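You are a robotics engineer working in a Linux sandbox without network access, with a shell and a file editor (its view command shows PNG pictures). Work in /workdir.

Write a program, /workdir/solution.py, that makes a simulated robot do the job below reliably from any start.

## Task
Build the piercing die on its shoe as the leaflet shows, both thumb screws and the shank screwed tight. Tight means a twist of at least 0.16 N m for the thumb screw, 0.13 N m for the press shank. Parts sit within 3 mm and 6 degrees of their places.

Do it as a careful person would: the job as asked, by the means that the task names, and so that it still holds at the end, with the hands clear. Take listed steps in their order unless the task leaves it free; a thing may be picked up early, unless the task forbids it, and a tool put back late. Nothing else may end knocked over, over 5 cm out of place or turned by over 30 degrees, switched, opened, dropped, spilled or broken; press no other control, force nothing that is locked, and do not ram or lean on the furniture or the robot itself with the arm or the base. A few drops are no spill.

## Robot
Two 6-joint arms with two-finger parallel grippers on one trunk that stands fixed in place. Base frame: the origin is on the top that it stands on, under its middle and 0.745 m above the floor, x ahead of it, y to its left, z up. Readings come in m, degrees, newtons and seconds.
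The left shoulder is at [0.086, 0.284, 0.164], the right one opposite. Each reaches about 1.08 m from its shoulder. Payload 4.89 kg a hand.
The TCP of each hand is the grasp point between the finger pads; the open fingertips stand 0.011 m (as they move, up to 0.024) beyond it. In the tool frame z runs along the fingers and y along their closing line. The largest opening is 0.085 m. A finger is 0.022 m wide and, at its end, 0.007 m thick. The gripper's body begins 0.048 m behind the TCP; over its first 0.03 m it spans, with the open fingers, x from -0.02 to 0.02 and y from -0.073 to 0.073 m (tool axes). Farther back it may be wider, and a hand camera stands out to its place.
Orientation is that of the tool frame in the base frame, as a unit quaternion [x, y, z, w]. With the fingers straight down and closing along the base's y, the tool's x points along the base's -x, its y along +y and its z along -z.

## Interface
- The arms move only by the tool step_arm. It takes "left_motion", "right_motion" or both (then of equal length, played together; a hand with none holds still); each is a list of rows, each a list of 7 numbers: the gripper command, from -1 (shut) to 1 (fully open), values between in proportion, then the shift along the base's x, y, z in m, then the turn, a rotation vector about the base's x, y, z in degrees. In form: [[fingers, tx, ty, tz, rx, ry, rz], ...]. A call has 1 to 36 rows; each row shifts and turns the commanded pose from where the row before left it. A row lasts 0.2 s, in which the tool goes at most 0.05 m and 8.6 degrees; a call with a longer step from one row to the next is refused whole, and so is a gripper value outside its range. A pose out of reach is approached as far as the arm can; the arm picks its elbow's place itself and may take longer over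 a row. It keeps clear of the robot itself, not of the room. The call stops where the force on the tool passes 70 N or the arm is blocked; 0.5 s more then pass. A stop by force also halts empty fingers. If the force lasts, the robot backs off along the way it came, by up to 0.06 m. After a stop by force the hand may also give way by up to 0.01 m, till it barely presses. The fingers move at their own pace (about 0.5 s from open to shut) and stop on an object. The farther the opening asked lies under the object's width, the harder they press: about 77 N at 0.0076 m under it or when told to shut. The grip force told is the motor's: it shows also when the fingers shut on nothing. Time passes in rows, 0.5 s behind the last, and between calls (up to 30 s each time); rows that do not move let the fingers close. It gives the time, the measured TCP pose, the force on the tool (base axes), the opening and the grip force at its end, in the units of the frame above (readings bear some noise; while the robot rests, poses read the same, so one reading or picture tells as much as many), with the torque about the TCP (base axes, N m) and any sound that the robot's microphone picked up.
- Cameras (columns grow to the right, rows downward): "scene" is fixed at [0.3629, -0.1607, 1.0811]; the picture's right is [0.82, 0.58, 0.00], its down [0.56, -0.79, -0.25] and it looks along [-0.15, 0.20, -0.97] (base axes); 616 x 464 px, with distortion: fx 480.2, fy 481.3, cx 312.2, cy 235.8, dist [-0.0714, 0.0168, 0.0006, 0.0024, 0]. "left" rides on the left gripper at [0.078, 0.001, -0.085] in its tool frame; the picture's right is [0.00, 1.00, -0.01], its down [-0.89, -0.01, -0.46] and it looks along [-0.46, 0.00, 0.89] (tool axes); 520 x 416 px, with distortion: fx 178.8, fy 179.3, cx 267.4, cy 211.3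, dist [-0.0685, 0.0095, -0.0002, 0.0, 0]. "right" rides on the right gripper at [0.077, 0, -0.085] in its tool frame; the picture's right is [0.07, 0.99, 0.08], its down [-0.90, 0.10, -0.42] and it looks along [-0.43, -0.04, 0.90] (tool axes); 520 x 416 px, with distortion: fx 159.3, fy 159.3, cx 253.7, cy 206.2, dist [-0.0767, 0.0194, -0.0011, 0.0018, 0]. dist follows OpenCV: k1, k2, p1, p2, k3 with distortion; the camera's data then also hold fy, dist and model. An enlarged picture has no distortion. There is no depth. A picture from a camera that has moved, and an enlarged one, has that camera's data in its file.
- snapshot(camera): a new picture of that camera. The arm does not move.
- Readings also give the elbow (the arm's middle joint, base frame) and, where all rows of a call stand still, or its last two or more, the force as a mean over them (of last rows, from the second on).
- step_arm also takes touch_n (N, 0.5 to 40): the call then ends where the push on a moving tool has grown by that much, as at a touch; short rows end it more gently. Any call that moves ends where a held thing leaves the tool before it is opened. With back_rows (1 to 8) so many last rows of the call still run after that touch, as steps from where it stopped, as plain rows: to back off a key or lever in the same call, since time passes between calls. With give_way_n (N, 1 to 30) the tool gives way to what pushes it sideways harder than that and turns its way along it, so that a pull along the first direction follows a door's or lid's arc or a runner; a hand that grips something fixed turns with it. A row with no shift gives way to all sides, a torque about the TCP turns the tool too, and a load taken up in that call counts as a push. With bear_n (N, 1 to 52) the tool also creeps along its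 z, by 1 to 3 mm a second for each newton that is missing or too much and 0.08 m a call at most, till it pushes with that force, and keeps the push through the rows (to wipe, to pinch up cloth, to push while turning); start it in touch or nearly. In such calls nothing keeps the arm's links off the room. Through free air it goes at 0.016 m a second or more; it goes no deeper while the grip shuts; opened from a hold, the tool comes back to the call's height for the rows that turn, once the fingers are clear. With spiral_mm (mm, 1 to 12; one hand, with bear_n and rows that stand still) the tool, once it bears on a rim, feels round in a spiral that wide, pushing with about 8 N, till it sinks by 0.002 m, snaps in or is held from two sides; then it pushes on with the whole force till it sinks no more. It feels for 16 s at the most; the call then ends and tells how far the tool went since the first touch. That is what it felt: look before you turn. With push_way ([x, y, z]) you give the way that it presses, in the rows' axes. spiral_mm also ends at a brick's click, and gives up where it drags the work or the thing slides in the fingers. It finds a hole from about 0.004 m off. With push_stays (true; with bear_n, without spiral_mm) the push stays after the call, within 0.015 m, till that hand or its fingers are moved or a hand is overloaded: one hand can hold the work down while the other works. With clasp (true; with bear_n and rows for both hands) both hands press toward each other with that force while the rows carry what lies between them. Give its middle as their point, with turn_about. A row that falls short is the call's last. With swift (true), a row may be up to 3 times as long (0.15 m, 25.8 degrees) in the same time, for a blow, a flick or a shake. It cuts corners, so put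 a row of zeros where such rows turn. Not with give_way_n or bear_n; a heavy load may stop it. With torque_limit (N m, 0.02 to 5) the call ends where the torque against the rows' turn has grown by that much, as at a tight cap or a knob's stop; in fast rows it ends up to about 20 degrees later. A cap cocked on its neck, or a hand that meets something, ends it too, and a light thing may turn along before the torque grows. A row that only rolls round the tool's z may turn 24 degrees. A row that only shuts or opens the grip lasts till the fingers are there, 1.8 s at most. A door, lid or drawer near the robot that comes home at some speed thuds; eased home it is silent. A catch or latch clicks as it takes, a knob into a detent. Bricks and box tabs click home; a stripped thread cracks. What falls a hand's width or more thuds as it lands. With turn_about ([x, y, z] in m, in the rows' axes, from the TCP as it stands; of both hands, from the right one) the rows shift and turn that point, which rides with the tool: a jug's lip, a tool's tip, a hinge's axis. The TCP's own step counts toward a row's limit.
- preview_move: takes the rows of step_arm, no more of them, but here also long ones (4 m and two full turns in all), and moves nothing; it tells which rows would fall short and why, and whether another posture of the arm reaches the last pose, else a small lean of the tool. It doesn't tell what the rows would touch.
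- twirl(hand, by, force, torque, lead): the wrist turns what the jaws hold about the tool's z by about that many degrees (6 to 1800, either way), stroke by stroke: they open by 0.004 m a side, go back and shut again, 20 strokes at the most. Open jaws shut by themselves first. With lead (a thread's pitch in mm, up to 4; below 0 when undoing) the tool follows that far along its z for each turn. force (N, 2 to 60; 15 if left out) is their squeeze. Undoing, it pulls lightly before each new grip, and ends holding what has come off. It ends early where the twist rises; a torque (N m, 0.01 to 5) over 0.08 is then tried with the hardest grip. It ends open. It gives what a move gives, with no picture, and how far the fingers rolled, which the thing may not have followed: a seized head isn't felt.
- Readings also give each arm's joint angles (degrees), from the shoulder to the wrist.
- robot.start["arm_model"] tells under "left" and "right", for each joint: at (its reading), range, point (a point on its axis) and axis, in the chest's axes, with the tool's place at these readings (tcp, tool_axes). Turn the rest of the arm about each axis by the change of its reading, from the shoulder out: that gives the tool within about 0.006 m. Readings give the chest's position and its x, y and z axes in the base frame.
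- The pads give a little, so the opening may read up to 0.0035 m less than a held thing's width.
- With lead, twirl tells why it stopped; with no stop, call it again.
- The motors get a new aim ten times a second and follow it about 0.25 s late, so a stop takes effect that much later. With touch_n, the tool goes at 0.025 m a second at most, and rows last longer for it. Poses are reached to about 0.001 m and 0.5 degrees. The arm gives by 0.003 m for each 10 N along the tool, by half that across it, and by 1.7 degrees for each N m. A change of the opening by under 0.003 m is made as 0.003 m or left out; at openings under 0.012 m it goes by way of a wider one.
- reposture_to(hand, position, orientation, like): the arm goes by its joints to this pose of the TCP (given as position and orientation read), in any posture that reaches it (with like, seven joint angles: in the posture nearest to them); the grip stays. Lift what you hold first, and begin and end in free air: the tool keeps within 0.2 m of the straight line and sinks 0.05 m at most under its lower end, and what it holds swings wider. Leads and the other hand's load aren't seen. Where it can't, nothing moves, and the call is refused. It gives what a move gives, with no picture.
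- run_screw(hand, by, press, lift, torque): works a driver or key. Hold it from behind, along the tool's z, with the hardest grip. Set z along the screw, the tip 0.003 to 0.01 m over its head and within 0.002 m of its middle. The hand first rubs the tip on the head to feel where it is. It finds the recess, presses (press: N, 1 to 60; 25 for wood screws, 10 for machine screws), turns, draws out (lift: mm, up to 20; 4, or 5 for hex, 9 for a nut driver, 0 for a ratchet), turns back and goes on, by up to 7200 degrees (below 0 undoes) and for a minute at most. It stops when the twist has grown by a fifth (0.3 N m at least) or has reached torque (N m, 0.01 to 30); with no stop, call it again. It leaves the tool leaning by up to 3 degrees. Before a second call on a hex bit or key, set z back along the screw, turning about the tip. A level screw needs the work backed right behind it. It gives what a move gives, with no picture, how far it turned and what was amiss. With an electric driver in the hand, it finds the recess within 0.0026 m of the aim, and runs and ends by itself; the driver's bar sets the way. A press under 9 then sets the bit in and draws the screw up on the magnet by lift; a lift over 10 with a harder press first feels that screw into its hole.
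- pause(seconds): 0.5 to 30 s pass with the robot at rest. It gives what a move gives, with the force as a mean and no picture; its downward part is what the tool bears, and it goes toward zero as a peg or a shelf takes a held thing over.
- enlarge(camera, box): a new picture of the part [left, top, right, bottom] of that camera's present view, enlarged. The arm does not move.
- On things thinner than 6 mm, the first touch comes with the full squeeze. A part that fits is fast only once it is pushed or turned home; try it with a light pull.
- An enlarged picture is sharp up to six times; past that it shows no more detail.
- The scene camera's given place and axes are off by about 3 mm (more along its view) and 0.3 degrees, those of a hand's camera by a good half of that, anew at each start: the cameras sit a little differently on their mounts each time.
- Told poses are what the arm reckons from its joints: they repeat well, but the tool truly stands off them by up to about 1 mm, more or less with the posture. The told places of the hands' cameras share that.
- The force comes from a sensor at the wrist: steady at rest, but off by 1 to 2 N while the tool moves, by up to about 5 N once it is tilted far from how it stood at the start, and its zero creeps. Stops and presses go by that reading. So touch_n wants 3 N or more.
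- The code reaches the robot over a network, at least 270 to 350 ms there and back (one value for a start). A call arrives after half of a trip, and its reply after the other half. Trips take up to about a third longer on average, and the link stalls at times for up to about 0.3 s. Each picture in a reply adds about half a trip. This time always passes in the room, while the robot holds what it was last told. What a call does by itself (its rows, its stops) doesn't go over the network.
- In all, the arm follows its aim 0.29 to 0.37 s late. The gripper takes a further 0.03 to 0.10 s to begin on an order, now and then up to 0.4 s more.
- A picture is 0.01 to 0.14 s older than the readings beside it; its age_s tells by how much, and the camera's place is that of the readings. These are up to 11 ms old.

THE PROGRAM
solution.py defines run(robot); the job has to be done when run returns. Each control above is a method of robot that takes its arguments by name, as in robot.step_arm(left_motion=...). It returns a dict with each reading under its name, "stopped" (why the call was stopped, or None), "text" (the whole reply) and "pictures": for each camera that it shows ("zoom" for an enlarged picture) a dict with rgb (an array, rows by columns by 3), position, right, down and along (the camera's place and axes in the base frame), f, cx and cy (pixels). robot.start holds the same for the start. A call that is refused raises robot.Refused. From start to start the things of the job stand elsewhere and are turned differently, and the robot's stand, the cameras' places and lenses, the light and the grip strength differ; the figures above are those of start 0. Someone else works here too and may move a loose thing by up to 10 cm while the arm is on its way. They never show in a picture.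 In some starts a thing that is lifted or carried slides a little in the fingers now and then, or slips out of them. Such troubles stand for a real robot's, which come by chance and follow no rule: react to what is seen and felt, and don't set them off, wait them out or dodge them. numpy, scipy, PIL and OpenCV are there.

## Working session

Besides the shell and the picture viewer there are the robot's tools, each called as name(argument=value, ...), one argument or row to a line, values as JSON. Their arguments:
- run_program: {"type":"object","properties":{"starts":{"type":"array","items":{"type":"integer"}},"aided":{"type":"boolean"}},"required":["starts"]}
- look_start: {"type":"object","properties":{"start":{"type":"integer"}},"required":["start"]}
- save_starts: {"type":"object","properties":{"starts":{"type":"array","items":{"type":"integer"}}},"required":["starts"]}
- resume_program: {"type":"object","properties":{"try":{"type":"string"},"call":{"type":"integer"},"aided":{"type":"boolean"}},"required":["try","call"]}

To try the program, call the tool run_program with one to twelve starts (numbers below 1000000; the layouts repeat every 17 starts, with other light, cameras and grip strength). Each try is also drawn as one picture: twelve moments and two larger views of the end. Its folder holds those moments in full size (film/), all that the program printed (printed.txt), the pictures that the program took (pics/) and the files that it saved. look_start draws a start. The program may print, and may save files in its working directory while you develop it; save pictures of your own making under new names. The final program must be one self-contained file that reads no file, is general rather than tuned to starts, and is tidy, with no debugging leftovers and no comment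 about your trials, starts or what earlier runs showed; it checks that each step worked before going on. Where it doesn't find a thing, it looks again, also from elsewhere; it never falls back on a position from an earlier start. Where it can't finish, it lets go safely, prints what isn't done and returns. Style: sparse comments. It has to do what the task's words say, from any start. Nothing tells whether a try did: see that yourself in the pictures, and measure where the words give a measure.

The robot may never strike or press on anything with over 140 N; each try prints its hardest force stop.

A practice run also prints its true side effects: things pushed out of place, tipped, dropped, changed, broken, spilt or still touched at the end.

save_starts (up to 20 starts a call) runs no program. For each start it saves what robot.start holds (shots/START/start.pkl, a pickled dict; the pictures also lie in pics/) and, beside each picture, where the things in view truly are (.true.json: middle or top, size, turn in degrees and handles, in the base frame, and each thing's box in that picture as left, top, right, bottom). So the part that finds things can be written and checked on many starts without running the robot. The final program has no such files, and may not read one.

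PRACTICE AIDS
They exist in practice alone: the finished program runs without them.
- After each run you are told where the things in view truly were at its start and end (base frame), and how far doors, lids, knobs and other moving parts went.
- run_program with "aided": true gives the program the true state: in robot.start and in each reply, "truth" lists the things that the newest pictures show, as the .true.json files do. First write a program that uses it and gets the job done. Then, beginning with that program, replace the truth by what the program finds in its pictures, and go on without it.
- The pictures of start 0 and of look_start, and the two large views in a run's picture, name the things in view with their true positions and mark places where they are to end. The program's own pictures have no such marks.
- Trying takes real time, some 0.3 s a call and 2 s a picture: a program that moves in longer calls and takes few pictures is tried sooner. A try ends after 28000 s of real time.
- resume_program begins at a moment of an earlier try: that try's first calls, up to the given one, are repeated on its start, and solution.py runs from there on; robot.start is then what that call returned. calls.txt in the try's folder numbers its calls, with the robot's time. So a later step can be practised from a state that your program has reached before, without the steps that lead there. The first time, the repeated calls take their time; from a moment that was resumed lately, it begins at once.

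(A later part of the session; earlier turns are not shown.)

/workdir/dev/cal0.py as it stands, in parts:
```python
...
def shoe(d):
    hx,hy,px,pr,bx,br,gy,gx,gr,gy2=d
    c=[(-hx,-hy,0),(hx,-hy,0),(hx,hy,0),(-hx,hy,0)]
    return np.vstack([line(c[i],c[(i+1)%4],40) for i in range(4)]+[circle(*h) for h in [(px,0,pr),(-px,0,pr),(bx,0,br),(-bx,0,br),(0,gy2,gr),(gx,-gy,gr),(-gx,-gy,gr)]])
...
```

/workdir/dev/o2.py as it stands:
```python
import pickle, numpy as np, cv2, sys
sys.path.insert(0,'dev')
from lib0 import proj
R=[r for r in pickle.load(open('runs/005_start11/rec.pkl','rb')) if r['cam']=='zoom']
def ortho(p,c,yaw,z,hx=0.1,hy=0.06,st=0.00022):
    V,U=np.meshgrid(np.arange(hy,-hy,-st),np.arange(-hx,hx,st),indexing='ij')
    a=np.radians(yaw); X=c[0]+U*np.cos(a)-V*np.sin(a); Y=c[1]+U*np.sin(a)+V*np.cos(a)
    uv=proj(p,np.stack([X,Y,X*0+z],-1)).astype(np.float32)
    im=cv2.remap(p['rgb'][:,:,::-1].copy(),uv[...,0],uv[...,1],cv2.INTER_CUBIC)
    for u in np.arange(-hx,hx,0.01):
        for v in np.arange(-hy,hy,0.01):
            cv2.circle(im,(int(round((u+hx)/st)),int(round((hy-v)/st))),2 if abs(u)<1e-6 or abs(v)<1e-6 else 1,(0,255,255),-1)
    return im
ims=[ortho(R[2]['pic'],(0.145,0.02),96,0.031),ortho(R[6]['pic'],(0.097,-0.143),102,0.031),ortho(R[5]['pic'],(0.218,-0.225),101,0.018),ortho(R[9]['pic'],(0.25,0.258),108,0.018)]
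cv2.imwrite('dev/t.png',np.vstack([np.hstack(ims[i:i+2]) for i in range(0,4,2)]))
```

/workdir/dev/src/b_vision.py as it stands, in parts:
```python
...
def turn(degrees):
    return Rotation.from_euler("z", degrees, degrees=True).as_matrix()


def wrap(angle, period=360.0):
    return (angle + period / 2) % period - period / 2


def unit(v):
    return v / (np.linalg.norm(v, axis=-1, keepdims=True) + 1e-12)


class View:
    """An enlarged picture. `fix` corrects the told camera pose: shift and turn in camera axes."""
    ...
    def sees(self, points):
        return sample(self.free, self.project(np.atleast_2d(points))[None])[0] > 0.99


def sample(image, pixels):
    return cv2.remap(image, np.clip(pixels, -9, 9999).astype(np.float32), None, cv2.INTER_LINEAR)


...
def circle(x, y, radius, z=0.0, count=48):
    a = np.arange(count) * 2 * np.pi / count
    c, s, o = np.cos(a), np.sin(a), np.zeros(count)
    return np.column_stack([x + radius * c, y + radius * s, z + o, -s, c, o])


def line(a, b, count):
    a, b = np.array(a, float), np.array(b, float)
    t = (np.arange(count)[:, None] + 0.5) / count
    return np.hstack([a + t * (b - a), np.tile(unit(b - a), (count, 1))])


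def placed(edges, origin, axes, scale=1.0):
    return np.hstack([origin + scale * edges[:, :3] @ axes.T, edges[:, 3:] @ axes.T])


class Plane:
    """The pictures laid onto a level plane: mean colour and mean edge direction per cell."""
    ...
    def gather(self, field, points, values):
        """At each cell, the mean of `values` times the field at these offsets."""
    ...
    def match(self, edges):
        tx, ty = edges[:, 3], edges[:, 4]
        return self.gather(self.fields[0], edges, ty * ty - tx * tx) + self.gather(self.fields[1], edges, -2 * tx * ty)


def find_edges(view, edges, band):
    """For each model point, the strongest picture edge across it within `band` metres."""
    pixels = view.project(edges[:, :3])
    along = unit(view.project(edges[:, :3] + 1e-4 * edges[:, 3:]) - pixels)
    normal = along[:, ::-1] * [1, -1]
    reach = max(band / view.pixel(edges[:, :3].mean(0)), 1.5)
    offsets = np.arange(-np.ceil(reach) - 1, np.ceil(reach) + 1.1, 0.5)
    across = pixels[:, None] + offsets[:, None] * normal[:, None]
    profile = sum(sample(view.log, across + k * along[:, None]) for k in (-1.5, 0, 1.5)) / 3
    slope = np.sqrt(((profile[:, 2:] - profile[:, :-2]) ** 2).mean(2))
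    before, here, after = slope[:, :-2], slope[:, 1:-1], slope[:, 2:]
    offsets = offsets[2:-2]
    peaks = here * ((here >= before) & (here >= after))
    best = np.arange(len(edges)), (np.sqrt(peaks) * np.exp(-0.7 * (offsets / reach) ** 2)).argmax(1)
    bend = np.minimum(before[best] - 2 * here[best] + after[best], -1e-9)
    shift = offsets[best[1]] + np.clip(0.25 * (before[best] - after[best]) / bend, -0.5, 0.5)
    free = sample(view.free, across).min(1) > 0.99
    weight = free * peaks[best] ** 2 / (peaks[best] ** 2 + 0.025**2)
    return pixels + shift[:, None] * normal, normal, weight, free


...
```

```bash
cd /workdir && cat > dev/dims.py <<'E'
import pickle, numpy as np, collections
np.set_printoptions(precision=1,suppress=True,linewidth=200)
S=[1.013,.9799,1.008,.987,1.025,1.0479,1.0371,1.0411,.9925]
A=collections.defaultdict(list)
for s in range(9):
    R=pickle.load(open(f'runs/006_start{s}/rec.pkl','rb'))
    T={t['name']:t for r in R for t in r['truth']}
    z0=np.mean([T[n]['centre'][2]-T[n]['size'][2]/2 for n in('die button','spacer ring','die spring','top plate')]+[T['die button']['foot_top_z'][0]])
    for n,t in T.items(): A[n].append(np.r_[t['size'],np.array(t['foot_top_z'])-z0]/S[s]*1e3)
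for n,a in A.items(): print(n,len(a),np.mean(a,0),np.std(a,0))
E
python3 dev/dims.py
cat >> dev/o2.py <<'E'
ims=[ortho(R[7]['pic'],(0.024,-0.156),103,0.029,hy=0.03),ortho(R[11]['pic'],(0.043,0.217),90,0.013,hy=0.03)]
k=dict(hx=0.02,hy=0.02,st=0.00011)
sm=[ortho(R[8]['pic'],(0.332,-0.001),90,0.0365,**k),ortho(R[8]['pic'],(0.324,-0.057),90,0.023,**k),ortho(R[8]['pic'],(0.279,-0.018),90,0.017,**k),ortho(R[5]['pic'],(0.206,-0.287),90,0.11,**k),ortho(R[9]['pic'],(0.291,0.211),90,0.0655,**k)]
a=np.hstack(ims);b=np.hstack(sm)
cv2.imwrite('dev/t.png',np.vstack([a,b[:,:a.shape[1]]]))
E
python3 dev/o2.py
```

```text
guide pillar 9 [ 15.2  15.2 101.8   5.7 107.5] [0.2 0.2 0.4 0.2 0.4]
die button 9 [20.8 20.8 22.7 -0.1 22.7] [0.3 0.3 0.3 0.2 0.4]
spacer ring 9 [23.5 23.5 17.1 -0.1 17. ] [0.3 0.3 0.3 0.2 0.3]
die spring 9 [30.1 28.7 35.6 -0.1 35.8] [0.4 0.3 0.2 0.2 0.4]
piercing punch 9 [13.2 13.2 58.5  5.7 64.1] [0.3 0.3 0.2 0.2 0.2]
gauge pin 9 [12.3 12.3 28.3  5.7 33.8] [0.3 0.3 0.3 0.2 0.4]
stripper plate 9 [162.1  41.5   7.6  19.5  27.2] [0.4 0.3 0.3 0.8 1.1]
punch plate 9 [162.1  41.5   9.4  19.5  29.1] [0.4 0.3 0.3 0.8 1.1]
top plate 9 [109.4  41.5  13.2  -0.1  13.1] [0.5 0.3 0.3 0.2 0.3]
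thumb screw 2 [22.4 22.4 37.4  5.7 42.6] [0.  0.  0.3 0.1 0. ]
press shank 1 [23.4 23.4 47.8 13.4 60.2] [0. 0. 0. 0. 0.]
```

View /workdir/dev/t.png

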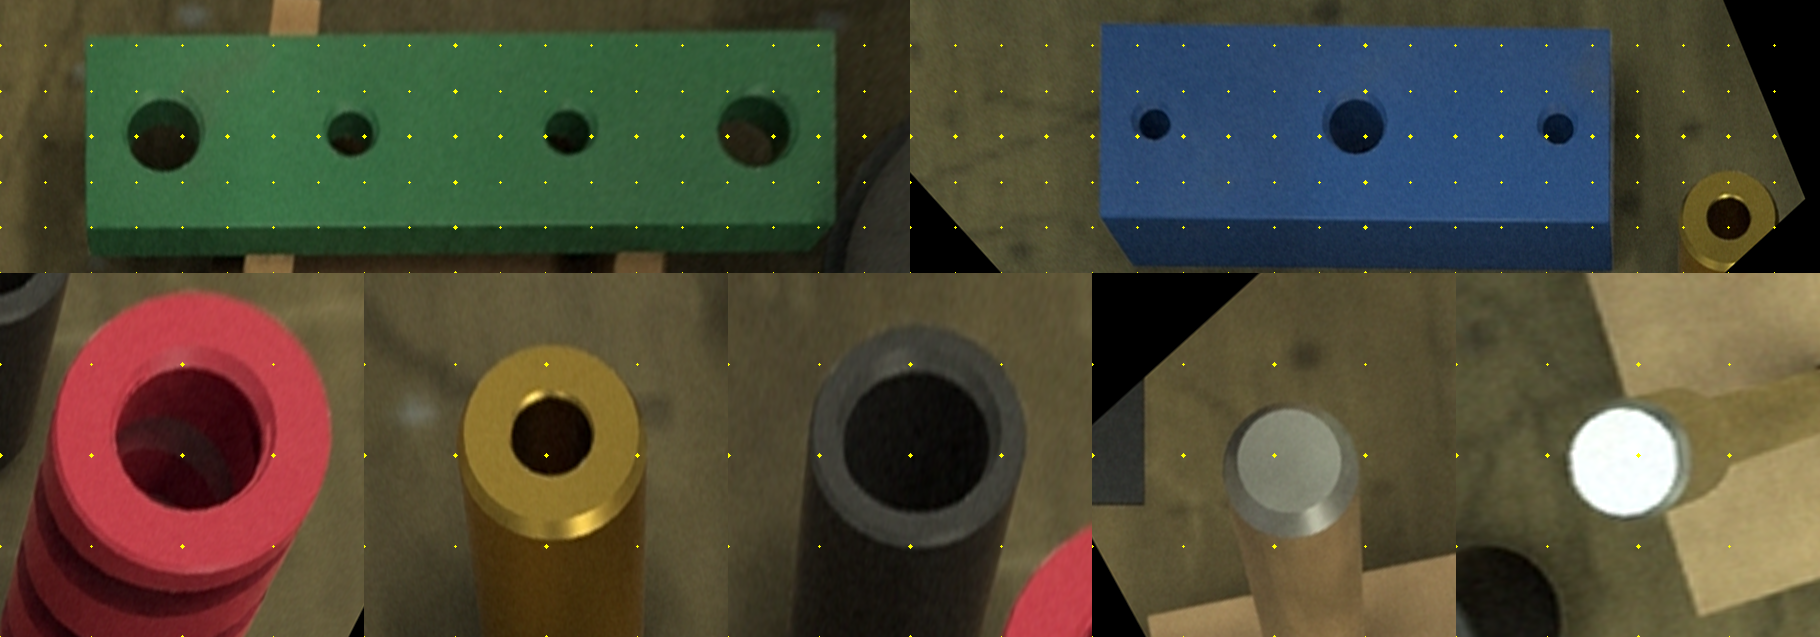

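```bash
cd /workdir
cat > dev/src/a_parts.py <<'E'
"""Builds the piercing die on its shoe, in the order of the leaflet."""
from dataclasses import dataclass, field

import cv2
import numpy as np
from scipy.optimize import least_squares
from scipy.spatial.transform import Rotation

UP = np.array([0.0, 0.0, 1.0])


class Trouble(Exception):
    """A step did not work."""


# ---------------------------------------------------------------- the kit


@dataclass(frozen=True)
class Kind:
    """A part in drawing units (about a millimetre; the true scale is measured on the shoe)."""

    name: str
    colour: str
    width: float
    height: float
    length: float = 0  # 0 for round parts
    rims: tuple = ()  # circles seen from above: x, y, radius, depth under the top
    grip: float = 0  # how far the fingertips reach under the top
    stem: tuple = None  # width and length of a thinner lower end
    twist: float = 0  # N m that count as tight


def pair(x, radius, y=0, depth=1):
    return (x, y, radius, depth), (-x, y, radius, depth)


PILLAR_X, SCREW_X, PUNCH_X = 68.4, 46.3, 25.1
PIN_SEATS = ((0, 38.2), (43.4, -38.2), (-43.4, -38.2))

SHOE = Kind("shoe", "grey", 107.6, 32, 195.4,
            pair(PILLAR_X, 8.6, depth=0.7) + pair(PUNCH_X, 11.8, depth=0.5) + tuple((*p, 4.6, 0.7) for p in PIN_SEATS))
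RACK = Kind("rack", "wood", 100, 20, 180)
PIN = Kind("gauge pin", "black", 13, 30, rims=((0, 0, 6.3, 0.3),), grip=12, stem=(8, 14))
BUTTON = Kind("die button", "brass", 22, 24, rims=((0, 0, 10.5, 0.5), (0, 0, 4.8, 0.8)), grip=9.5)
PILLAR = Kind("guide pillar", "steel", 16, 108, rims=((0, 0, 6, 0), (0, 0, 8, 2)), grip=28)
RING = Kind("spacer ring", "black", 25, 18, rims=((0, 0, 12.3, 0.2), (0, 0, 8.4, 1)), grip=11)
STRIPPER = Kind("stripper plate", "green", 44, 8, 172, pair(PILLAR_X, 8.3) + pair(PUNCH_X, 5.1), grip=7)
SPRING = Kind("die spring", "red", 32, 38, rims=((0, 0, 15.8, 0.2), (0, 0, 8.4, 1)), grip=22)
PUNCH_PLATE = Kind("punch plate", "steel", 44, 10, 172,
                   pair(PILLAR_X, 8.9, depth=0.5) + pair(SCREW_X, 3.7, depth=0.5) + pair(PUNCH_X, 5.3, depth=0.5), grip=9)
PUNCH = Kind("piercing punch", "steel", 14, 62, rims=((0, 0, 6.3, 0.2),), grip=6, stem=(9, 54))
TOP_PLATE = Kind("top plate", "blue", 44, 14, 116, pair(SCREW_X, 3.5) + ((0, 0, 6.2, 1),), grip=10.5)
SCREW = Kind("thumb screw", "black", 24, 39.5, rims=((0, 0, 11.7, 0.2),), grip=9, stem=(6, 22), twist=0.16)
SHANK = Kind("press shank", "steel", 24, 50, rims=((0, 0, 10.5, 0), (0, 0, 12, 1.5)), grip=20, stem=(12, 6), twist=0.13)

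KIT = {PIN: 3, BUTTON: 2, PILLAR: 2, RING: 2, STRIPPER: 1, SPRING: 2, PUNCH_PLATE: 1, PUNCH: 2, TOP_PLATE: 1, SCREW: 2,
       SHANK: 1}


E
python3 - <<'E'
s=open('/workdir/dev/src/b_vision.py').read()
s=s.replace("""    profile = sum(sample(view.log, across + k * along[:, None]) for k in (-1.5, 0, 1.5)) / 3
    slope = np.sqrt(((profile[:, 2:] - profile[:, :-2]) ** 2).mean(2))
""","""    profile = sum(sample(view.rgb, across + k * along[:, None]) for k in (-1.5, 0, 1.5)) / 3
    profile /= profile.mean(1, keepdims=True) + 25
    slope = np.sqrt(((profile[:, 2:] - profile[:, :-2]) ** 2).mean(2))
""")
open('/workdir/dev/src/b_vision.py','w').write(s)
E
cat > dev/det0.py <<'E'
import pickle, time, sys
for f in ('a_parts','b_vision'): exec(open(f'dev/src/{f}.py').read())
np.set_printoptions(precision=2,suppress=True,linewidth=200)
def top_edges(kind):
    edges=[circle(x,y,r,-d) for x,y,r,d in kind.rims]
    if kind.length:
        c=np.array([[-1,-1,0],[1,-1,0],[1,1,0],[-1,1,0]])*[kind.length/2,kind.width/2,0]
        edges+=[line(c[i-1],c[i],int(np.linalg.norm(c[i]-c[i-1])/2)) for i in range(4)]
    return np.vstack(edges)
CAL={0:([156.32,6.97],89.1,1.013,[1.45,-2.25,0.37],[0.01,-0.08,0.22],22.79),1:([137.04,-5.84],84.5,.9799,[1.24,-1.29,-0.03],[0.04,-0.17,-0.2],21.79),2:([168.09,-3.2],95.5,1.008,[0.91,-4.07,0.5],[0.03,0.06,-0.05],20.71),3:([145.64,6.43],92,.987,[2.79,1.03,1.28],[.12,.25,-.04],23.38),4:([145.14,27.6],88.6,1.025,[-1.38,-.13,-2.65],[-.04,.06,-.09],24.88),5:([139.94,17.61],90.6,1.0479,[.42,-2.31,-1.6],[.1,-.11,-.11],25.55),6:([192.75,23.95],96.5,1.0371,[1,.64,-.3],[.13,-.05,-.14],29.01),7:([150.85,-15.06],95.2,1.0411,[2.27,.38,.97],[.08,.05,.01],24.67),8:([133.98,16.79],95.2,.9925,[-2.74,2.08,1.03],[.11,-.02,.07],26.86)}
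def load(s):
    R=pickle.load(open(f'runs/006_start{s}/rec.pkl','rb'))
    c=CAL[s]; fix=np.r_[np.array(c[3])*1e-3,np.radians(c[4])]; k=c[2]*.943e-3
    V=[View(r['pic'],fix) for r in R if r['zoom'] and r['tag'] in 'ABCDE']
    T={(t['name'],*t['centre']):t for r in R for t in r['truth']}
    return V,k,c[5]*1e-3-32*k,list(T.values()),c
if __name__=='__main__':
  import collections
  F=collections.defaultdict(list); crops=collections.defaultdict(list)
  for s in range(9):
    V,k,z0,T,c=load(s)
    pl=Plane(V,z0+32*k,np.array(c[0])*1e-3-0.008,np.array(c[0])*1e-3+0.008,0.001); white=np.median(pl.log.reshape(-1,3),0)
    tz0=[t for t in T if t['name']=='die button'][0]['foot_top_z'][0]
    for t in T:
        kind=[K for K in KIT if K.name==t['name']][0]; ce=np.array(t['centre'][:2]); h=0.1 if kind.length else 0.022
        pl=Plane(V,z0+t['foot_top_z'][1]-tz0,ce-h,ce+h,0.0008)
        m=pl.match(placed(top_edges(kind),0,turn(t['yaw']),k)); i=np.unravel_index(m.argmax(),m.shape)
        r=(kind.rims[0][2]+kind.rims[1][2])/2 if kind in(BUTTON,RING,SPRING) else 3 if not kind.length else 15
        pts=placed(circle(0,0,r),0,turn(0),k)
        col=np.array([pl.gather(np.ascontiguousarray(pl.log[...,j]),pts,1)[i] for j in range(3)])-white
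        F[kind.name].append([m[i],*(pl.xy[i]-ce)*1e3,col[0]-col[1],col[1]-col[2],col.mean()])
        if not kind.length: crops[kind.name].append(cv2.resize((np.exp(pl.log)-25).clip(0,255).astype(np.uint8)[:,:,::-1],(80,80)))
    print(s,np.exp(white)-25)
  for n,f in F.items():
    f=np.array(f); g=f[f[:,0]>0.25]; print(n,len(f),len(g),'min',g.min(0),'med',np.median(g,0),'max',g.max(0))
  o=np.zeros((80*len(crops),80*18,3),np.uint8)
  for i,L in enumerate(crops.values()):
    for j,c in enumerate(L[:18]): o[80*i:80*i+80,80*j:80*j+80]=c
  cv2.imwrite('dev/t.png',o)
E
python3 dev/det0.py
```

```text
0 [95.6  91.2  96.02]
1 [88.08 95.12 86.18]
2 [103.89 115.1  115.61]
3 [83.69 95.03 90.77]
4 [79.33 83.13 90.88]
5 [76.88 79.03 74.56]
6 [78.44 82.1  75.66]
7 [93.51 93.57 95.24]
8 [69.57 79.79 79.44]
guide pillar 18 18 min [ 0.54 -0.4  -2.    0.01  0.01  0.09] med [ 0.7   0.4  -0.4   0.02  0.02  0.44] max [0.85 2.   1.2  0.03 0.03 0.83]
die button 18 18 min [ 0.83 -1.2  -1.2   0.03  0.12 -0.09] med [ 0.95  0.4  -0.4   0.16  0.55  0.3 ] max [0.98 1.2  0.4  0.22 0.9  0.96]
spacer ring 18 18 min [ 0.76 -0.4  -2.    0.01  0.01 -0.38] med [ 0.81  0.4  -0.4   0.03  0.02 -0.23] max [0.84 1.2  1.2  0.05 0.05 0.05]
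die spring 18 18 min [ 0.88 -0.4  -2.    0.66 -0.11 -0.44] med [ 0.9   0.4  -0.4   0.78  0.22 -0.18] max [0.94 2.   0.4  0.95 0.39 0.01]
piercing punch 18 18 min [ 0.83 -1.2  -1.2  -0.01 -0.04  0.36] med [ 0.94  0.4  -0.4   0.02  0.01  0.63] max [0.96 1.2  0.4  0.05 0.02 0.96]
gauge pin 27 27 min [ 0.65 -2.   -2.    0.01 -0.01 -0.36] med [ 0.75  0.4  -0.4   0.03  0.01 -0.22] max [0.88 1.2  0.4  0.04 0.03 0.1 ]
stripper plate 9 9 min [ 0.81 -0.   -1.6  -0.42  0.22 -0.18] med [ 0.83  0.8   0.   -0.37  0.26 -0.15] max [ 0.89  0.8   0.8  -0.34  0.3   0.02]
punch plate 9 9 min [ 0.78  0.   -0.8   0.    0.02  0.16] med [0.87 0.8  0.   0.02 0.02 0.23] max [0.92 1.6  0.8  0.03 0.03 0.46]
top plate 9 9 min [ 0.82 -0.   -0.8  -0.35 -0.41 -0.28] med [ 0.88  0.8  -0.   -0.26 -0.36 -0.16] max [ 0.9   2.4   0.8  -0.21 -0.32  0.02]
thumb screw 3 3 min [ 0.83 -0.4  -1.2   0.01  0.   -0.26] med [ 0.84  0.4  -0.4   0.02  0.01 -0.02] max [0.85 1.2  0.4  0.02 0.01 0.02]
press shank 1 1 min [ 0.92  0.4  -1.2   0.04  0.07  0.75] med [ 0.92  0.4  -1.2   0.04  0.07  0.75] max [ 0.92  0.4  -1.2   0.04  0.07  0.75]
```

View /workdir/dev/t.png

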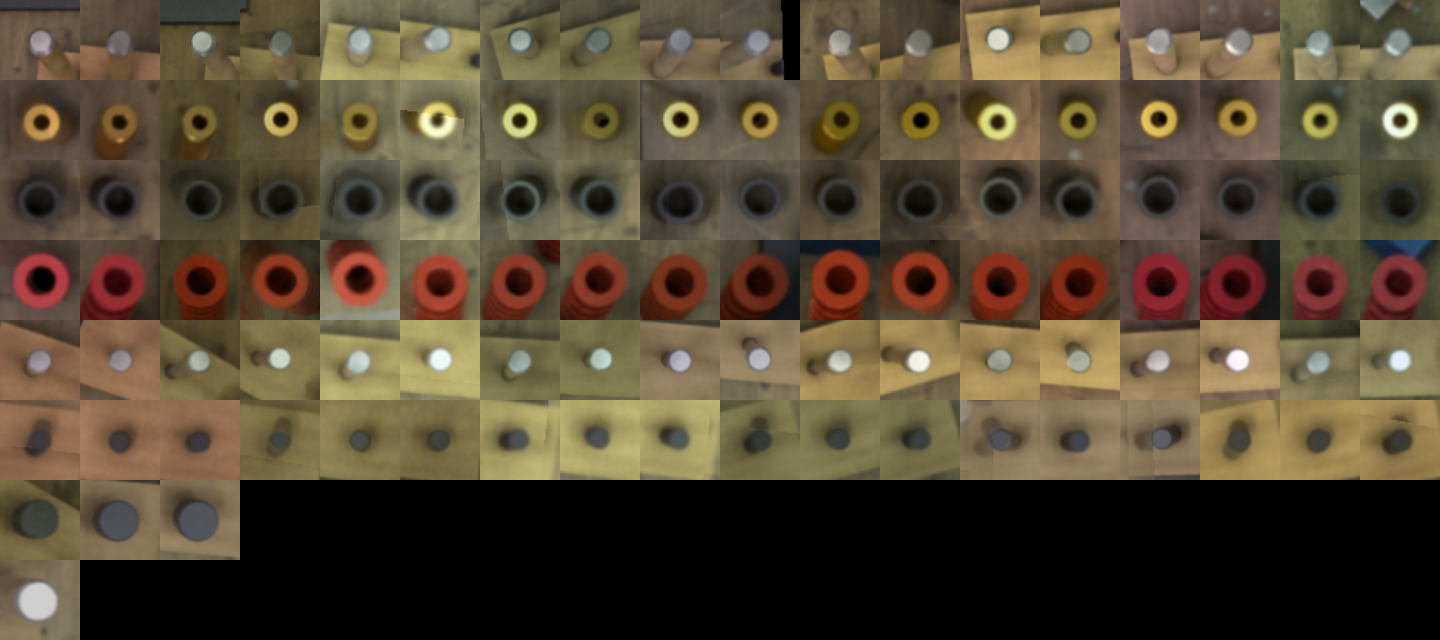

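```bash
cd /workdir && cat > dev/src/c_find.py <<'E'
# ---------------------------------------------------------------- finding things


@dataclass(eq=False)
class Thing:
    """A part: the middle of its top face and its axes (x along a plate, z out of the top)."""

    kind: Kind
    top: np.ndarray
    axes: np.ndarray = field(default_factory=lambda: np.eye(3))

    @property
    def yaw(self):
        return np.degrees(np.arctan2(self.axes[1, 0], self.axes[0, 0]))

    def at(self, points):
        return self.top + np.asarray(points) @ self.axes.T

    def local(self, points):
        return (points - self.top) @ self.axes


def corners(kind, z=0.0):
    return np.array([[-1, -1, 1], [1, -1, 1], [1, 1, 1], [-1, 1, 1]]) * [kind.length / 2, kind.width / 2, z]


def outline(kind, z=0.0):
    if not kind.length:
        return circle(0, 0, kind.width / 2, z, 24)
    c = corners(kind, z)
    return np.vstack([line(c[i - 1], c[i], int(np.linalg.norm(c[i] - c[i - 1]) / 2.5)) for i in range(4)])


def top_edges(kind):
    rims = [circle(x, y, radius, -depth) for x, y, radius, depth in kind.rims]
    return np.vstack(rims + [outline(kind)] * bool(kind.length))


def bore(kind):
    return kind.rims[1][2] if kind in (BUTTON, RING, SPRING) else 0


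def face_points(kind):
    if kind.length:
        x, y = 0.45 * kind.length, 0.4 * kind.width
        return np.vstack([line((-x, side * y, 0), (x, side * y, 0), 20) for side in (-1, 1)])
    return circle(0, 0, (kind.width / 2 + bore(kind)) / 2, 0, 16)


def ramp(value, zero, one):
    return np.clip((value - zero) / (one - zero), 0, 1)


def likeness(colour, log):
    """How well white-balanced log colours fit a named colour, from 0 to 1."""
    warm, yellow, light = log[..., 0] - log[..., 1], log[..., 1] - log[..., 2], log.mean(-1)
    neutral = ramp(np.hypot(warm - 0.02, yellow - 0.02), 0.17, 0.09)
    return {
        "red": lambda: ramp(warm, 0.33, 0.48),
        "green": lambda: ramp(warm, -0.08, -0.18) * ramp(yellow, -0.1, 0.02),
        "blue": lambda: ramp(warm + yellow, -0.15, -0.33) * ramp(yellow, 0.0, -0.1),
        "brass": lambda: np.maximum(ramp(yellow, 0.1, 0.3), ramp(light, 0.5, 0.7)) * ramp(warm, 0.5, 0.35),
        "wood": lambda: ramp(warm + yellow, 0.15, 0.3) * ramp(light, -0.25, -0.05),
        "black": lambda: neutral * ramp(light, 0.45, 0.2),
        "steel": lambda: np.maximum(neutral, ramp(light, 0.6, 0.75)) * ramp(light, -0.25, -0.03),
        "grey": lambda: neutral,
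    }[colour]().astype(np.float32)


class Bench:
    """What is known of the bench: the shoe, the racks, the parts that lie about and those built in."""

    SLOTS = np.array([(x, y, 0) for x in (-60, 0, 60) for y in (-25, 0, 25)])
    RACKED = {PILLAR: 114, PIN: 36, SCREW: 45.5, SHANK: 64, PUNCH: 68}
    STAND = 0.02

    def __init__(self):
        self.mm = 0.00096
        self.white = np.zeros(3)
        self.shoe = None
        self.racks, self.loose, self.built = [], [], []

    @property
    def level(self):
        return self.shoe.top[2] - SHOE.height * self.mm

    def things(self):
        return [self.shoe] * (self.shoe is not None) + self.racks + self.loose + self.built

    def rest_height(self, kind):
        if kind in self.RACKED:
            return self.level + self.RACKED[kind] * self.mm
        return self.level + kind.height * self.mm + self.STAND * (kind in (STRIPPER, PUNCH_PLATE))

    def edges(self, thing):
        return placed(top_edges(thing.kind), thing.top, thing.axes, self.mm)

    def skin(self, thing):
        heights = np.linspace(0, -thing.kind.height, int(thing.kind.height / 12) + 2)
        return thing.at(np.vstack([outline(thing.kind, z)[:, :3] for z in heights]) * self.mm)

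    def covers(self, thing, xy, margin=0.0):
        d = np.abs((xy - thing.top[:2]) @ thing.axes[:2, :2])
        half = np.array([thing.kind.length or thing.kind.width, thing.kind.width]) * self.mm / 2
        return (d < half + margin).all(-1)

    def search(self, views, kind, z, low, high, yaws=None, scales=(1.0,), count=1, allowed=None, tinted=True):
        """The best matches of a kind's top face at height z, as (score, thing, scale)."""
        step = 0.0016 if kind.length else 0.0008
        pad = (kind.length or kind.width) * 0.6 * self.mm + 0.004
        plane = Plane(views, z, np.array(low) - pad, np.array(high) + pad, step)
        if yaws is None:
            yaws = np.arange(0, 180, 2.0) if kind.length else [0.0]
        tint = likeness(kind.colour, plane.log - self.white) if tinted else plane.seen.astype(np.float32)
        seen = plane.seen.astype(np.float32)
        options = [(yaw, scale) for yaw in yaws for scale in scales]
        best, choice = np.zeros(seen.shape), np.zeros(seen.shape, int)
        for i, (yaw, scale) in enumerate(options):
            edges, face = (placed(e, 0, turn(yaw), self.mm * scale) for e in (top_edges(kind), face_points(kind)))
            visible = np.maximum(plane.gather(seen, face, 1), 0.6)
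            score = plane.match(edges) / visible * ramp(plane.gather(tint * seen, face, 1) / visible, 0.2, 0.75)
            choice[score > best] = i
            best = np.maximum(best, score)
        if bore(kind):
            light = np.ascontiguousarray(plane.log.mean(2))
            inside = plane.gather(light, circle(0, 0, bore(kind) * 0.5 * self.mm), 1)
            best *= ramp(plane.gather(light, face, 1) - inside, 0.02, 0.15)
        best *= ((plane.xy >= low) & (plane.xy <= high)).all(2)
        if allowed:
            best *= allowed(plane.xy)
        found = []
        for _ in range(count):
            cell = np.unravel_index(best.argmax(), best.shape)
            yaw, scale = options[choice[cell]]
            found.append((best[cell], Thing(kind, np.r_[plane.xy[cell], z], turn(yaw)), scale))
            best[self.covers(found[-1][1], plane.xy, kind.width * self.mm * 0.2)] = 0
        return found

    def refine(self, views, thing, rise=0.0002, bands=(0.0015, 0.0008, 0.0005)):
        """Fits a level part; its height may stray by about `rise`."""
        def moved(p):
            return Thing(thing.kind, p[:3], turn(p[3]))

        spread = [0.003, 0.003, rise, 2.0 if thing.kind.length else 0.001]
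        p, support = fit(views, lambda p, _: self.edges(moved(p)), [*thing.top, thing.yaw], spread, bands)
        return moved(p), support

    def find_near(self, views, thing, reach, rise=0.0002):
        """The thing as the pictures show it within `reach` of where it should be, or None."""
        yaws = thing.yaw + np.arange(-6, 6.1, 1.5) if thing.kind.length else None
        score, found, _ = self.search(views, thing.kind, thing.top[2], thing.top[:2] - reach, thing.top[:2] + reach, yaws)[0]
        if score < 0.35:
            return None
        found, support = self.refine(views, found, rise)
        return found if support > 0.3 else None

    def open_bench(self, xy):
        local = (xy - self.shoe.top[:2]) @ self.shoe.axes[:2, :2]
        free = (local[..., 1] > -0.25) & (np.linalg.norm(xy, axis=-1) > 0.058)
        for base in BASES.values():
            free &= np.linalg.norm(xy - base, axis=-1) > 0.085
        for thing in [self.shoe] + self.racks:
            free &= ~self.covers(thing, xy)
        return free

    def in_slots(self, xy):
        slots = [slot[:2] for rack in self.racks for slot in rack.at(self.SLOTS * self.mm)]
        return np.any([np.linalg.norm(xy - slot, axis=-1) < 0.006 for slot in slots], axis=0)

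    def update(self, views, low, high):
        """Brings the racks and the loose parts up to date, as far as the pictures show this area."""
        def merged(old, matches, count, rise):
            new = [self.refine(views, t, rise, (0.002, 0.001))[0] for score, t, _ in matches if score > 0.45]
            unseen = [t for t in old if not self.in_view(views, t, low, high)]
            apart = {t: min([np.linalg.norm(t.top - n.top) for n in new], default=1) for t in unseen}
            return (new + sorted((t for t in unseen if apart[t] > 0.012), key=apart.get, reverse=True))[:count]

        old, self.racks = self.racks, []
        matches = self.search(views, RACK, self.rest_height(RACK), low, high, count=2, allowed=self.open_bench)
        self.racks = merged(old, matches, 2, 0.0002)
        old, self.loose = self.loose, []
        for kind in sorted(KIT, key=lambda k: (not k.length, -k.width)):
            count = KIT[kind] - sum(t.kind is kind for t in self.built)
            if not count or (kind in self.RACKED and not self.racks):
                continue

            def allowed(xy):
                free = self.in_slots(xy) if kind in self.RACKED else self.open_bench(xy)
                for other in self.loose:
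                    free &= ~self.covers(other, xy)
                return free

            matches = self.search(views, kind, self.rest_height(kind), low, high, count=count, allowed=allowed)
            rise = 0.001 if kind in (STRIPPER, PUNCH_PLATE) else 0.0002
            self.loose += merged([t for t in old if t.kind is kind], matches, count, rise)

    def in_view(self, views, thing, low, high):
        inside = (thing.top[:2] > low).all() and (thing.top[:2] < high).all()
        rim = thing.at(outline(thing.kind)[:, :3] * self.mm * 1.15)
        return inside and any(v.sees(rim).all() and unit(v.place - thing.top)[2] > 0.8 for v in views)


E
cat > dev/src/d_arm.py <<'E'
# ---------------------------------------------------------------- arms

BASES = {"right": np.array([0.06, -0.42]), "left": np.array([0.06, 0.42])}
SHOULDER_Z, UPPER_ARM, FOREARM, WRIST, SIDE_OFFSET, HAND = 0.164, 0.427, 0.392, 0.1, 0.134, 0.242
DOWN = np.diag([-1.0, 1.0, -1.0])
WIDEST = 0.085


def tip_reach(opening):
    """How far the fingertips stand beyond the TCP."""
    return 0.024 - 0.053 * (1 - np.sqrt(1 - (opening / 0.114 - 0.087) ** 2))


def hand_boxes(opening):
    """Fingers, body and (last) camera as boxes (low, high) in the tool frame."""
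    tip, y = tip_reach(opening), opening / 2
    fingers = [((-0.011, y, tip - 0.012), (0.011, y + 0.008, tip)),
               ((-0.011, y, tip - 0.038), (0.011, y + 0.014, tip - 0.012)),
               ((-0.02, y + 0.004, -0.048), (0.02, y + 0.034, tip - 0.038))]
    mirrored = [((a[0], -b[1], a[2]), (b[0], -a[1], b[2])) for a, b in fingers]
    body = [((-0.02, -0.073, -0.08), (0.02, 0.073, -0.048)), ((-0.04, -0.045, -0.2), (0.04, 0.045, -0.07))]
    return np.array(fingers + mirrored + body + [((0.04, -0.025, -0.13), (0.105, 0.025, -0.068))])


def box_corners(box):
    return np.array([[box[i][0], box[j][1], box[k][2]] for i in (0, 1) for j in (0, 1) for k in (0, 1)])


def tool_axes(pose):
    """A pose is [x, y, z, yaw, pitch]: fingers down, turned by yaw, then pitched about the closing line."""
    return turn(pose[3]) @ DOWN @ Rotation.from_euler("y", pose[4], degrees=True).as_matrix()


def hand_gap(pose, opening, points):
    """The least distance from the hand to the points; below 0 where they lie inside it."""
    local = (points[np.linalg.norm(points[:, :2] - pose[:2], axis=1) < 0.17] - pose[:3]) @ tool_axes(pose)
    if not len(local):
        return 0.1
    boxes = hand_boxes(opening)
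    outside = np.maximum(boxes[:, 0] - local[:, None], local[:, None] - boxes[:, 1])
    return float((np.linalg.norm(np.maximum(outside, 0), axis=2) + np.minimum(outside.max(2), 0)).min())


class Arm:
    def __init__(self, robot, name, readings):
        self.robot, self.name, self.readings = robot, name, readings
        self.base = BASES[name]
        self.side = 1 if name == "right" else -1
        self.asked = WIDEST
        self.fix = np.zeros(6)
        self.lens = robot.start["pictures"][name]
        self.eye = (self.lens["position"] - self.position) @ self.axes
        self.eye_axes = np.array([self.lens[k] for k in ("right", "down", "along")]) @ self.axes

    def reading(self, what):
        return np.array(self.readings[f"{self.name}_{what}"], float)

    @property
    def position(self):
        return self.reading("position")

    @property
    def axes(self):
        return Rotation.from_quat(self.reading("orientation")).as_matrix()

    @property
    def opening(self):
        return float(self.reading("opening"))

    @property
    def pose(self):
        joints, axes = self.reading("joint angles"), self.axes
        rough = self.side * (joints[0] - joints[6])
        yaw = rough + wrap(np.degrees(np.arctan2(-axes[0, 1], axes[1, 1])) - rough)
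        return np.r_[self.position, yaw, np.degrees(np.arcsin(axes[2, 0]))]

    def call(self, control, **arguments):
        reply = getattr(self.robot, control)(**arguments)
        self.readings.update({k: v for k, v in reply.items() if k.startswith(("left_", "right_"))})
        return reply

    # Polar poses are [bearing, distance, z, yaw, pitch] about the arm's base; bearings grow toward the other arm.
    def polar(self, pose):
        x, y = pose[:2] - self.base
        return np.r_[np.degrees(np.arctan2(self.side * y, x)), np.hypot(x, y), pose[2:]]

    def cartesian(self, polar):
        a = np.radians(polar[0])
        return np.r_[self.base + polar[1] * np.array([np.cos(a), self.side * np.sin(a)]), polar[2:]]

    def facing(self, swing, reach, z):
        """The pose with the first joint at `swing` and the last one centred."""
        bearing = swing + np.degrees(np.arctan2(SIDE_OFFSET, reach))
        return self.cartesian([bearing, np.hypot(reach, SIDE_OFFSET), z, self.side * swing, 0])

    def posture(self, pose):
        """The first joint's angle, the wrist's reach, and points along the upper arm's axis; None if out of reach."""
        along = tool_axes(pose)[:, 2]
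        bearing, distance, z = self.polar(pose[:3] - HAND * along)
        if distance <= SIDE_OFFSET:
            return None
        swing = bearing - np.degrees(np.arcsin(SIDE_OFFSET / distance))
        ahead, aside, _ = (turn(self.side * swing) * [1, self.side, 1]).T
        reach = np.sqrt(distance**2 - SIDE_OFFSET**2)
        wrist = np.array([reach, z - SHOULDER_Z]) - WRIST * unit(np.array([-along[2], along @ ahead]))
        span = np.linalg.norm(wrist)
        if not 0.12 < span < UPPER_ARM + FOREARM - 0.004:
            return None
        lean = np.arctan2(*wrist) - np.arccos((UPPER_ARM**2 + span**2 - FOREARM**2) / (2 * UPPER_ARM * span))
        shoulder = np.r_[self.base, SHOULDER_Z] + 0.14 * aside
        upper = UPPER_ARM * (np.sin(lean) * ahead + np.cos(lean) * UP)
        return swing, reach, shoulder + np.linspace(0, 1, 9)[:, None] * upper

    def trace(self, waypoints):
        """Poses a row apart along arcs about the base."""
        poses = []
        for a, b in zip(waypoints, waypoints[1:]):
            a, b = self.polar(a), self.polar(b)
            d = np.abs(b - a)
            length = np.linalg.norm([np.radians(d[0]) * max(a[1], b[1]), d[1], d[2]])
            count = int(np.ceil(max(length / 0.04, d[0] / 8, np.hypot(d[3], d[4]) / 8) - 0.01))
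            poses += [self.cartesian(a + (b - a) * (i + 1) / count) for i in range(count)]
        return poses or [waypoints[-1]]

    def row(self, shift=(0, 0, 0), spin=(0, 0, 0)):
        return [float(v) for v in (2 * np.clip(self.asked / WIDEST, 0, 1) - 1, *shift, *spin)]

    def rows(self, poses, split=True):
        rows, position, axes = [], self.position, self.axes
        for pose in poses:
            shift = pose[:3] - position
            spin = Rotation.from_matrix(tool_axes(pose) @ axes.T).as_rotvec(degrees=True)
            count = int(max(np.linalg.norm(shift) / 0.048, np.linalg.norm(spin) / 8.5)) + 1 if split else 1
            rows += [self.row(shift / count, spin / count)] * count
            position, axes = pose[:3], tool_axes(pose)
        return rows

    def play(self, rows, **options):
        """Runs the rows; returns why they were stopped, or None."""
        for i in range(0, len(rows), 36):
            stopped = self.call("step_arm", **{f"{self.name}_motion": rows[i:i + 36]}, **options)["stopped"]
            if stopped:
                return stopped
        return None

    def can_follow(self, poses):
        chosen = np.unique(np.linspace(0, len(poses) - 1, 36).round().astype(int))
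        rows = self.rows([poses[i] for i in chosen], split=False)
        return "fall short" not in self.robot.preview_move(**{f"{self.name}_motion": rows})["text"]

    def follow(self, poses):
        stopped = self.play(self.rows(poses) + [self.row()])
        if stopped or np.linalg.norm(self.position - poses[-1][:3]) > 0.005:
            raise Trouble(f"the {self.name} arm did not arrive ({stopped or 'it fell short'})")

    def settle(self, pose, lever=0.03):
        """Trims the pose until a point `lever` beyond the TCP stands where it should."""
        for _ in range(4):
            lean = lever * (tool_axes(pose) - self.axes)
            if np.linalg.norm(pose[:3] - self.position + lean[:, 2]) < 0.0003 and np.abs(lean).max() < 0.0004:
                break
            self.follow([pose])

    def slide(self, rise, pace=0.005, **options):
        count = int(abs(rise) / pace) + 1
        return self.play([self.row(UP * rise / count)] * count, **options)

    def jaws(self, opening):
        self.asked = opening
        self.play([self.row()] * 2)

    def look(self, points):
        """An enlarged picture of these points from the hand's camera."""
        lens, axes = self.lens, self.axes
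        local = ((points - self.position) @ axes - self.eye) @ self.eye_axes.T
        local = np.column_stack([np.clip(local[:, :2] / np.maximum(local[:, 2:], 0.01), -1.5, 1.5), np.ones(len(local))])
        matrix = np.array([[lens["f"], 0, lens["cx"]], [0, lens.get("fy", lens["f"]), lens["cy"]], [0, 0, 1]])
        pixels = cv2.projectPoints(local, np.zeros(3), np.zeros(3), matrix, np.array(lens.get("dist", np.zeros(5)), float))[0][:, 0]
        size = np.array(lens["rgb"].shape[1::-1])
        low, high = np.clip(pixels.min(0), 0, size), np.clip(pixels.max(0), 0, size)
        half = size * np.clip(((high - low) / size).max(), 0.2, 1) / 2
        middle = np.clip((low + high) / 2, half, size - half)
        box = [int(round(v)) for v in (*(middle - half), *(middle + half))]
        picture = self.robot.enlarge(camera=self.name, box=box)["pictures"]["zoom"]
        boxes = hand_boxes(self.opening)[:-1] + [[-0.0007], [0.0007]]
        hulls = [self.position + np.maximum(box_corners(b), [-1, -1, -0.085]) @ axes.T for b in boxes]
        return View(picture, self.fix, hulls)


def around(point, radius):
    return circle(point[0], point[1], radius, point[2], 12)[:, :3]


E
cat > dev/det1.py <<'E'
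import pickle, time, sys
src=open('dev/det0.py').read(); exec(src[:src.index("if __name__")])
for f in ('c_find','d_arm'): exec(open(f'dev/src/{f}.py').read())
for s in range(9):
    V,k,z0,T,c=load(s)
    b=Bench(); b.mm=k; b.shoe=Thing(SHOE,np.r_[c[0],c[5]]*1e-3,turn(c[1]))
    pl=Plane(V,z0+32*k,np.array(c[0])*1e-3-0.008,np.array(c[0])*1e-3+0.008,0.001); b.white=np.median(pl.log.reshape(-1,3),0)
    o=b.search; L=[]
    def srch(views,kind,*a,count=1,**k):
        r=o(views,kind,*a,count=count+1,**k); L.append(kind.name.split()[-1][:4]+' '+'/'.join('%d'%(100*x[0]) for x in r[-2:])); return r[:count]
    b.search=srch
    t=time.time(); b.update(V,(-0.13,-0.48),(0.43,0.48))
    miss=[t['name'] for t in T if not any(x.kind.name==t['name'] and np.linalg.norm(x.top[:2]-t['centre'][:2])<0.003 for x in b.loose)]
    print(s,'%.1fs'%(time.time()-t),len(b.loose),miss,' '.join(L))
    if s<3:
      for r in b.racks:
        rr,q=b.refine(V,r,0.004); print('   rack h %.1f'%((rr.top[2]-z0)/k),[(x.kind.name.split()[-1],*np.round(r.local(x.top)[:2]/k,1).tolist()) for x in b.loose if b.covers(r,x.top[:2])])
E
python3 dev/det1.py
```

```text
0 29.3s 19 [] rack 80/37 plat 88/39 plat 87/32 plat 87/11 spri 88/14 ring 77/26 scre 82/12 shan 95/14 butt 82/24 pill 54/34 punc 87/0 pin 69/0
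   rack h 18.2 [('pillar', -60.2, 25.1), ('pillar', -0.4, 25.2), ('pin', -0.3, -25.0), ('pin', 58.6, -25.0), ('pin', 59.5, 24.9)]
   rack h 20.8 [('screw', -0.2, 24.9), ('screw', 0.1, -24.9), ('shank', 59.4, -0.1), ('punch', -60.2, 24.4), ('punch', -60.4, -25.0)]
1 29.0s 19 [] rack 81/33 plat 84/12 plat 88/41 plat 85/8 spri 92/10 ring 79/27 scre 82/12 shan 89/15 butt 84/28 pill 56/0 punc 94/30 pin 75/0
   rack h 21.8 [('screw', -0.4, 24.6), ('screw', 0.0, -25.1), ('shank', 59.6, -0.3), ('punch', -60.4, -25.3), ('punch', -60.3, 24.4)]
   rack h 17.8 [('pillar', -60.2, 25.1), ('pillar', -0.3, 25.0), ('pin', -0.1, -25.3), ('pin', 59.6, -25.2), ('pin', 59.7, 24.8)]
2 29.8s 19 [] rack 71/34 plat 86/12 plat 89/24 plat 87/8 spri 89/24 ring 76/24 scre 75/20 shan 88/45 butt 82/22 pill 67/36 punc 91/0 pin 65/0
   rack h 18.1 [('pillar', -60.2, 25.1), ('pillar', -0.7, 25.1), ('pin', -1.4, -24.4), ('pin', 58.9, 24.9), ('pin', 58.8, -24.8)]
   rack h 21.0 [('screw', -0.3, 24.9), ('screw', 0.3, -25.0), ('shank', 59.4, -0.2), ('punch', -60.2, -25.0), ('punch', -60.3, 24.6)]
3 33.1s 19 [] rack 66/38 plat 82/11 plat 82/24 plat 83/7 spri 88/18 ring 83/20 scre 77/44 shan 66/43 butt 85/16 pill 70/38 punc 89/0 pin 68/0
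4 31.7s 19 [] rack 64/32 plat 85/15 plat 87/26 plat 84/7 spri 89/13 ring 79/18 scre 83/10 shan 92/11 butt 95/29 pill 72/27 punc 93/0 pin 74/0
5 30.0s 18 [] rack 82/38 plat 86/17 plat 91/25 plat 89/9 spri 91/23 ring 81/33 scre 84/12 shan 23/12 butt 86/16 pill 61/0 punc 95/33 pin 76/0
6 29.3s 19 [] rack 83/36 plat 89/10 plat 81/24 plat 89/10 spri 88/1 ring 82/23 scre 84/9 shan 93/43 butt 93/23 pill 74/43 punc 82/11 pin 71/0
7 29.1s 19 [] rack 79/42 plat 84/23 plat 81/25 plat 84/6 spri 90/7 ring 78/25 scre 83/14 shan 65/15 butt 93/13 pill 64/7 punc 91/2 pin 71/0
8 31.7s 18 [] rack 83/44 plat 87/11 plat 88/23 plat 85/13 spri 87/13 ring 75/26 scre 76/16 shan 43/17 butt 95/31 pill 65/0 punc 88/87 pin 65/0
```

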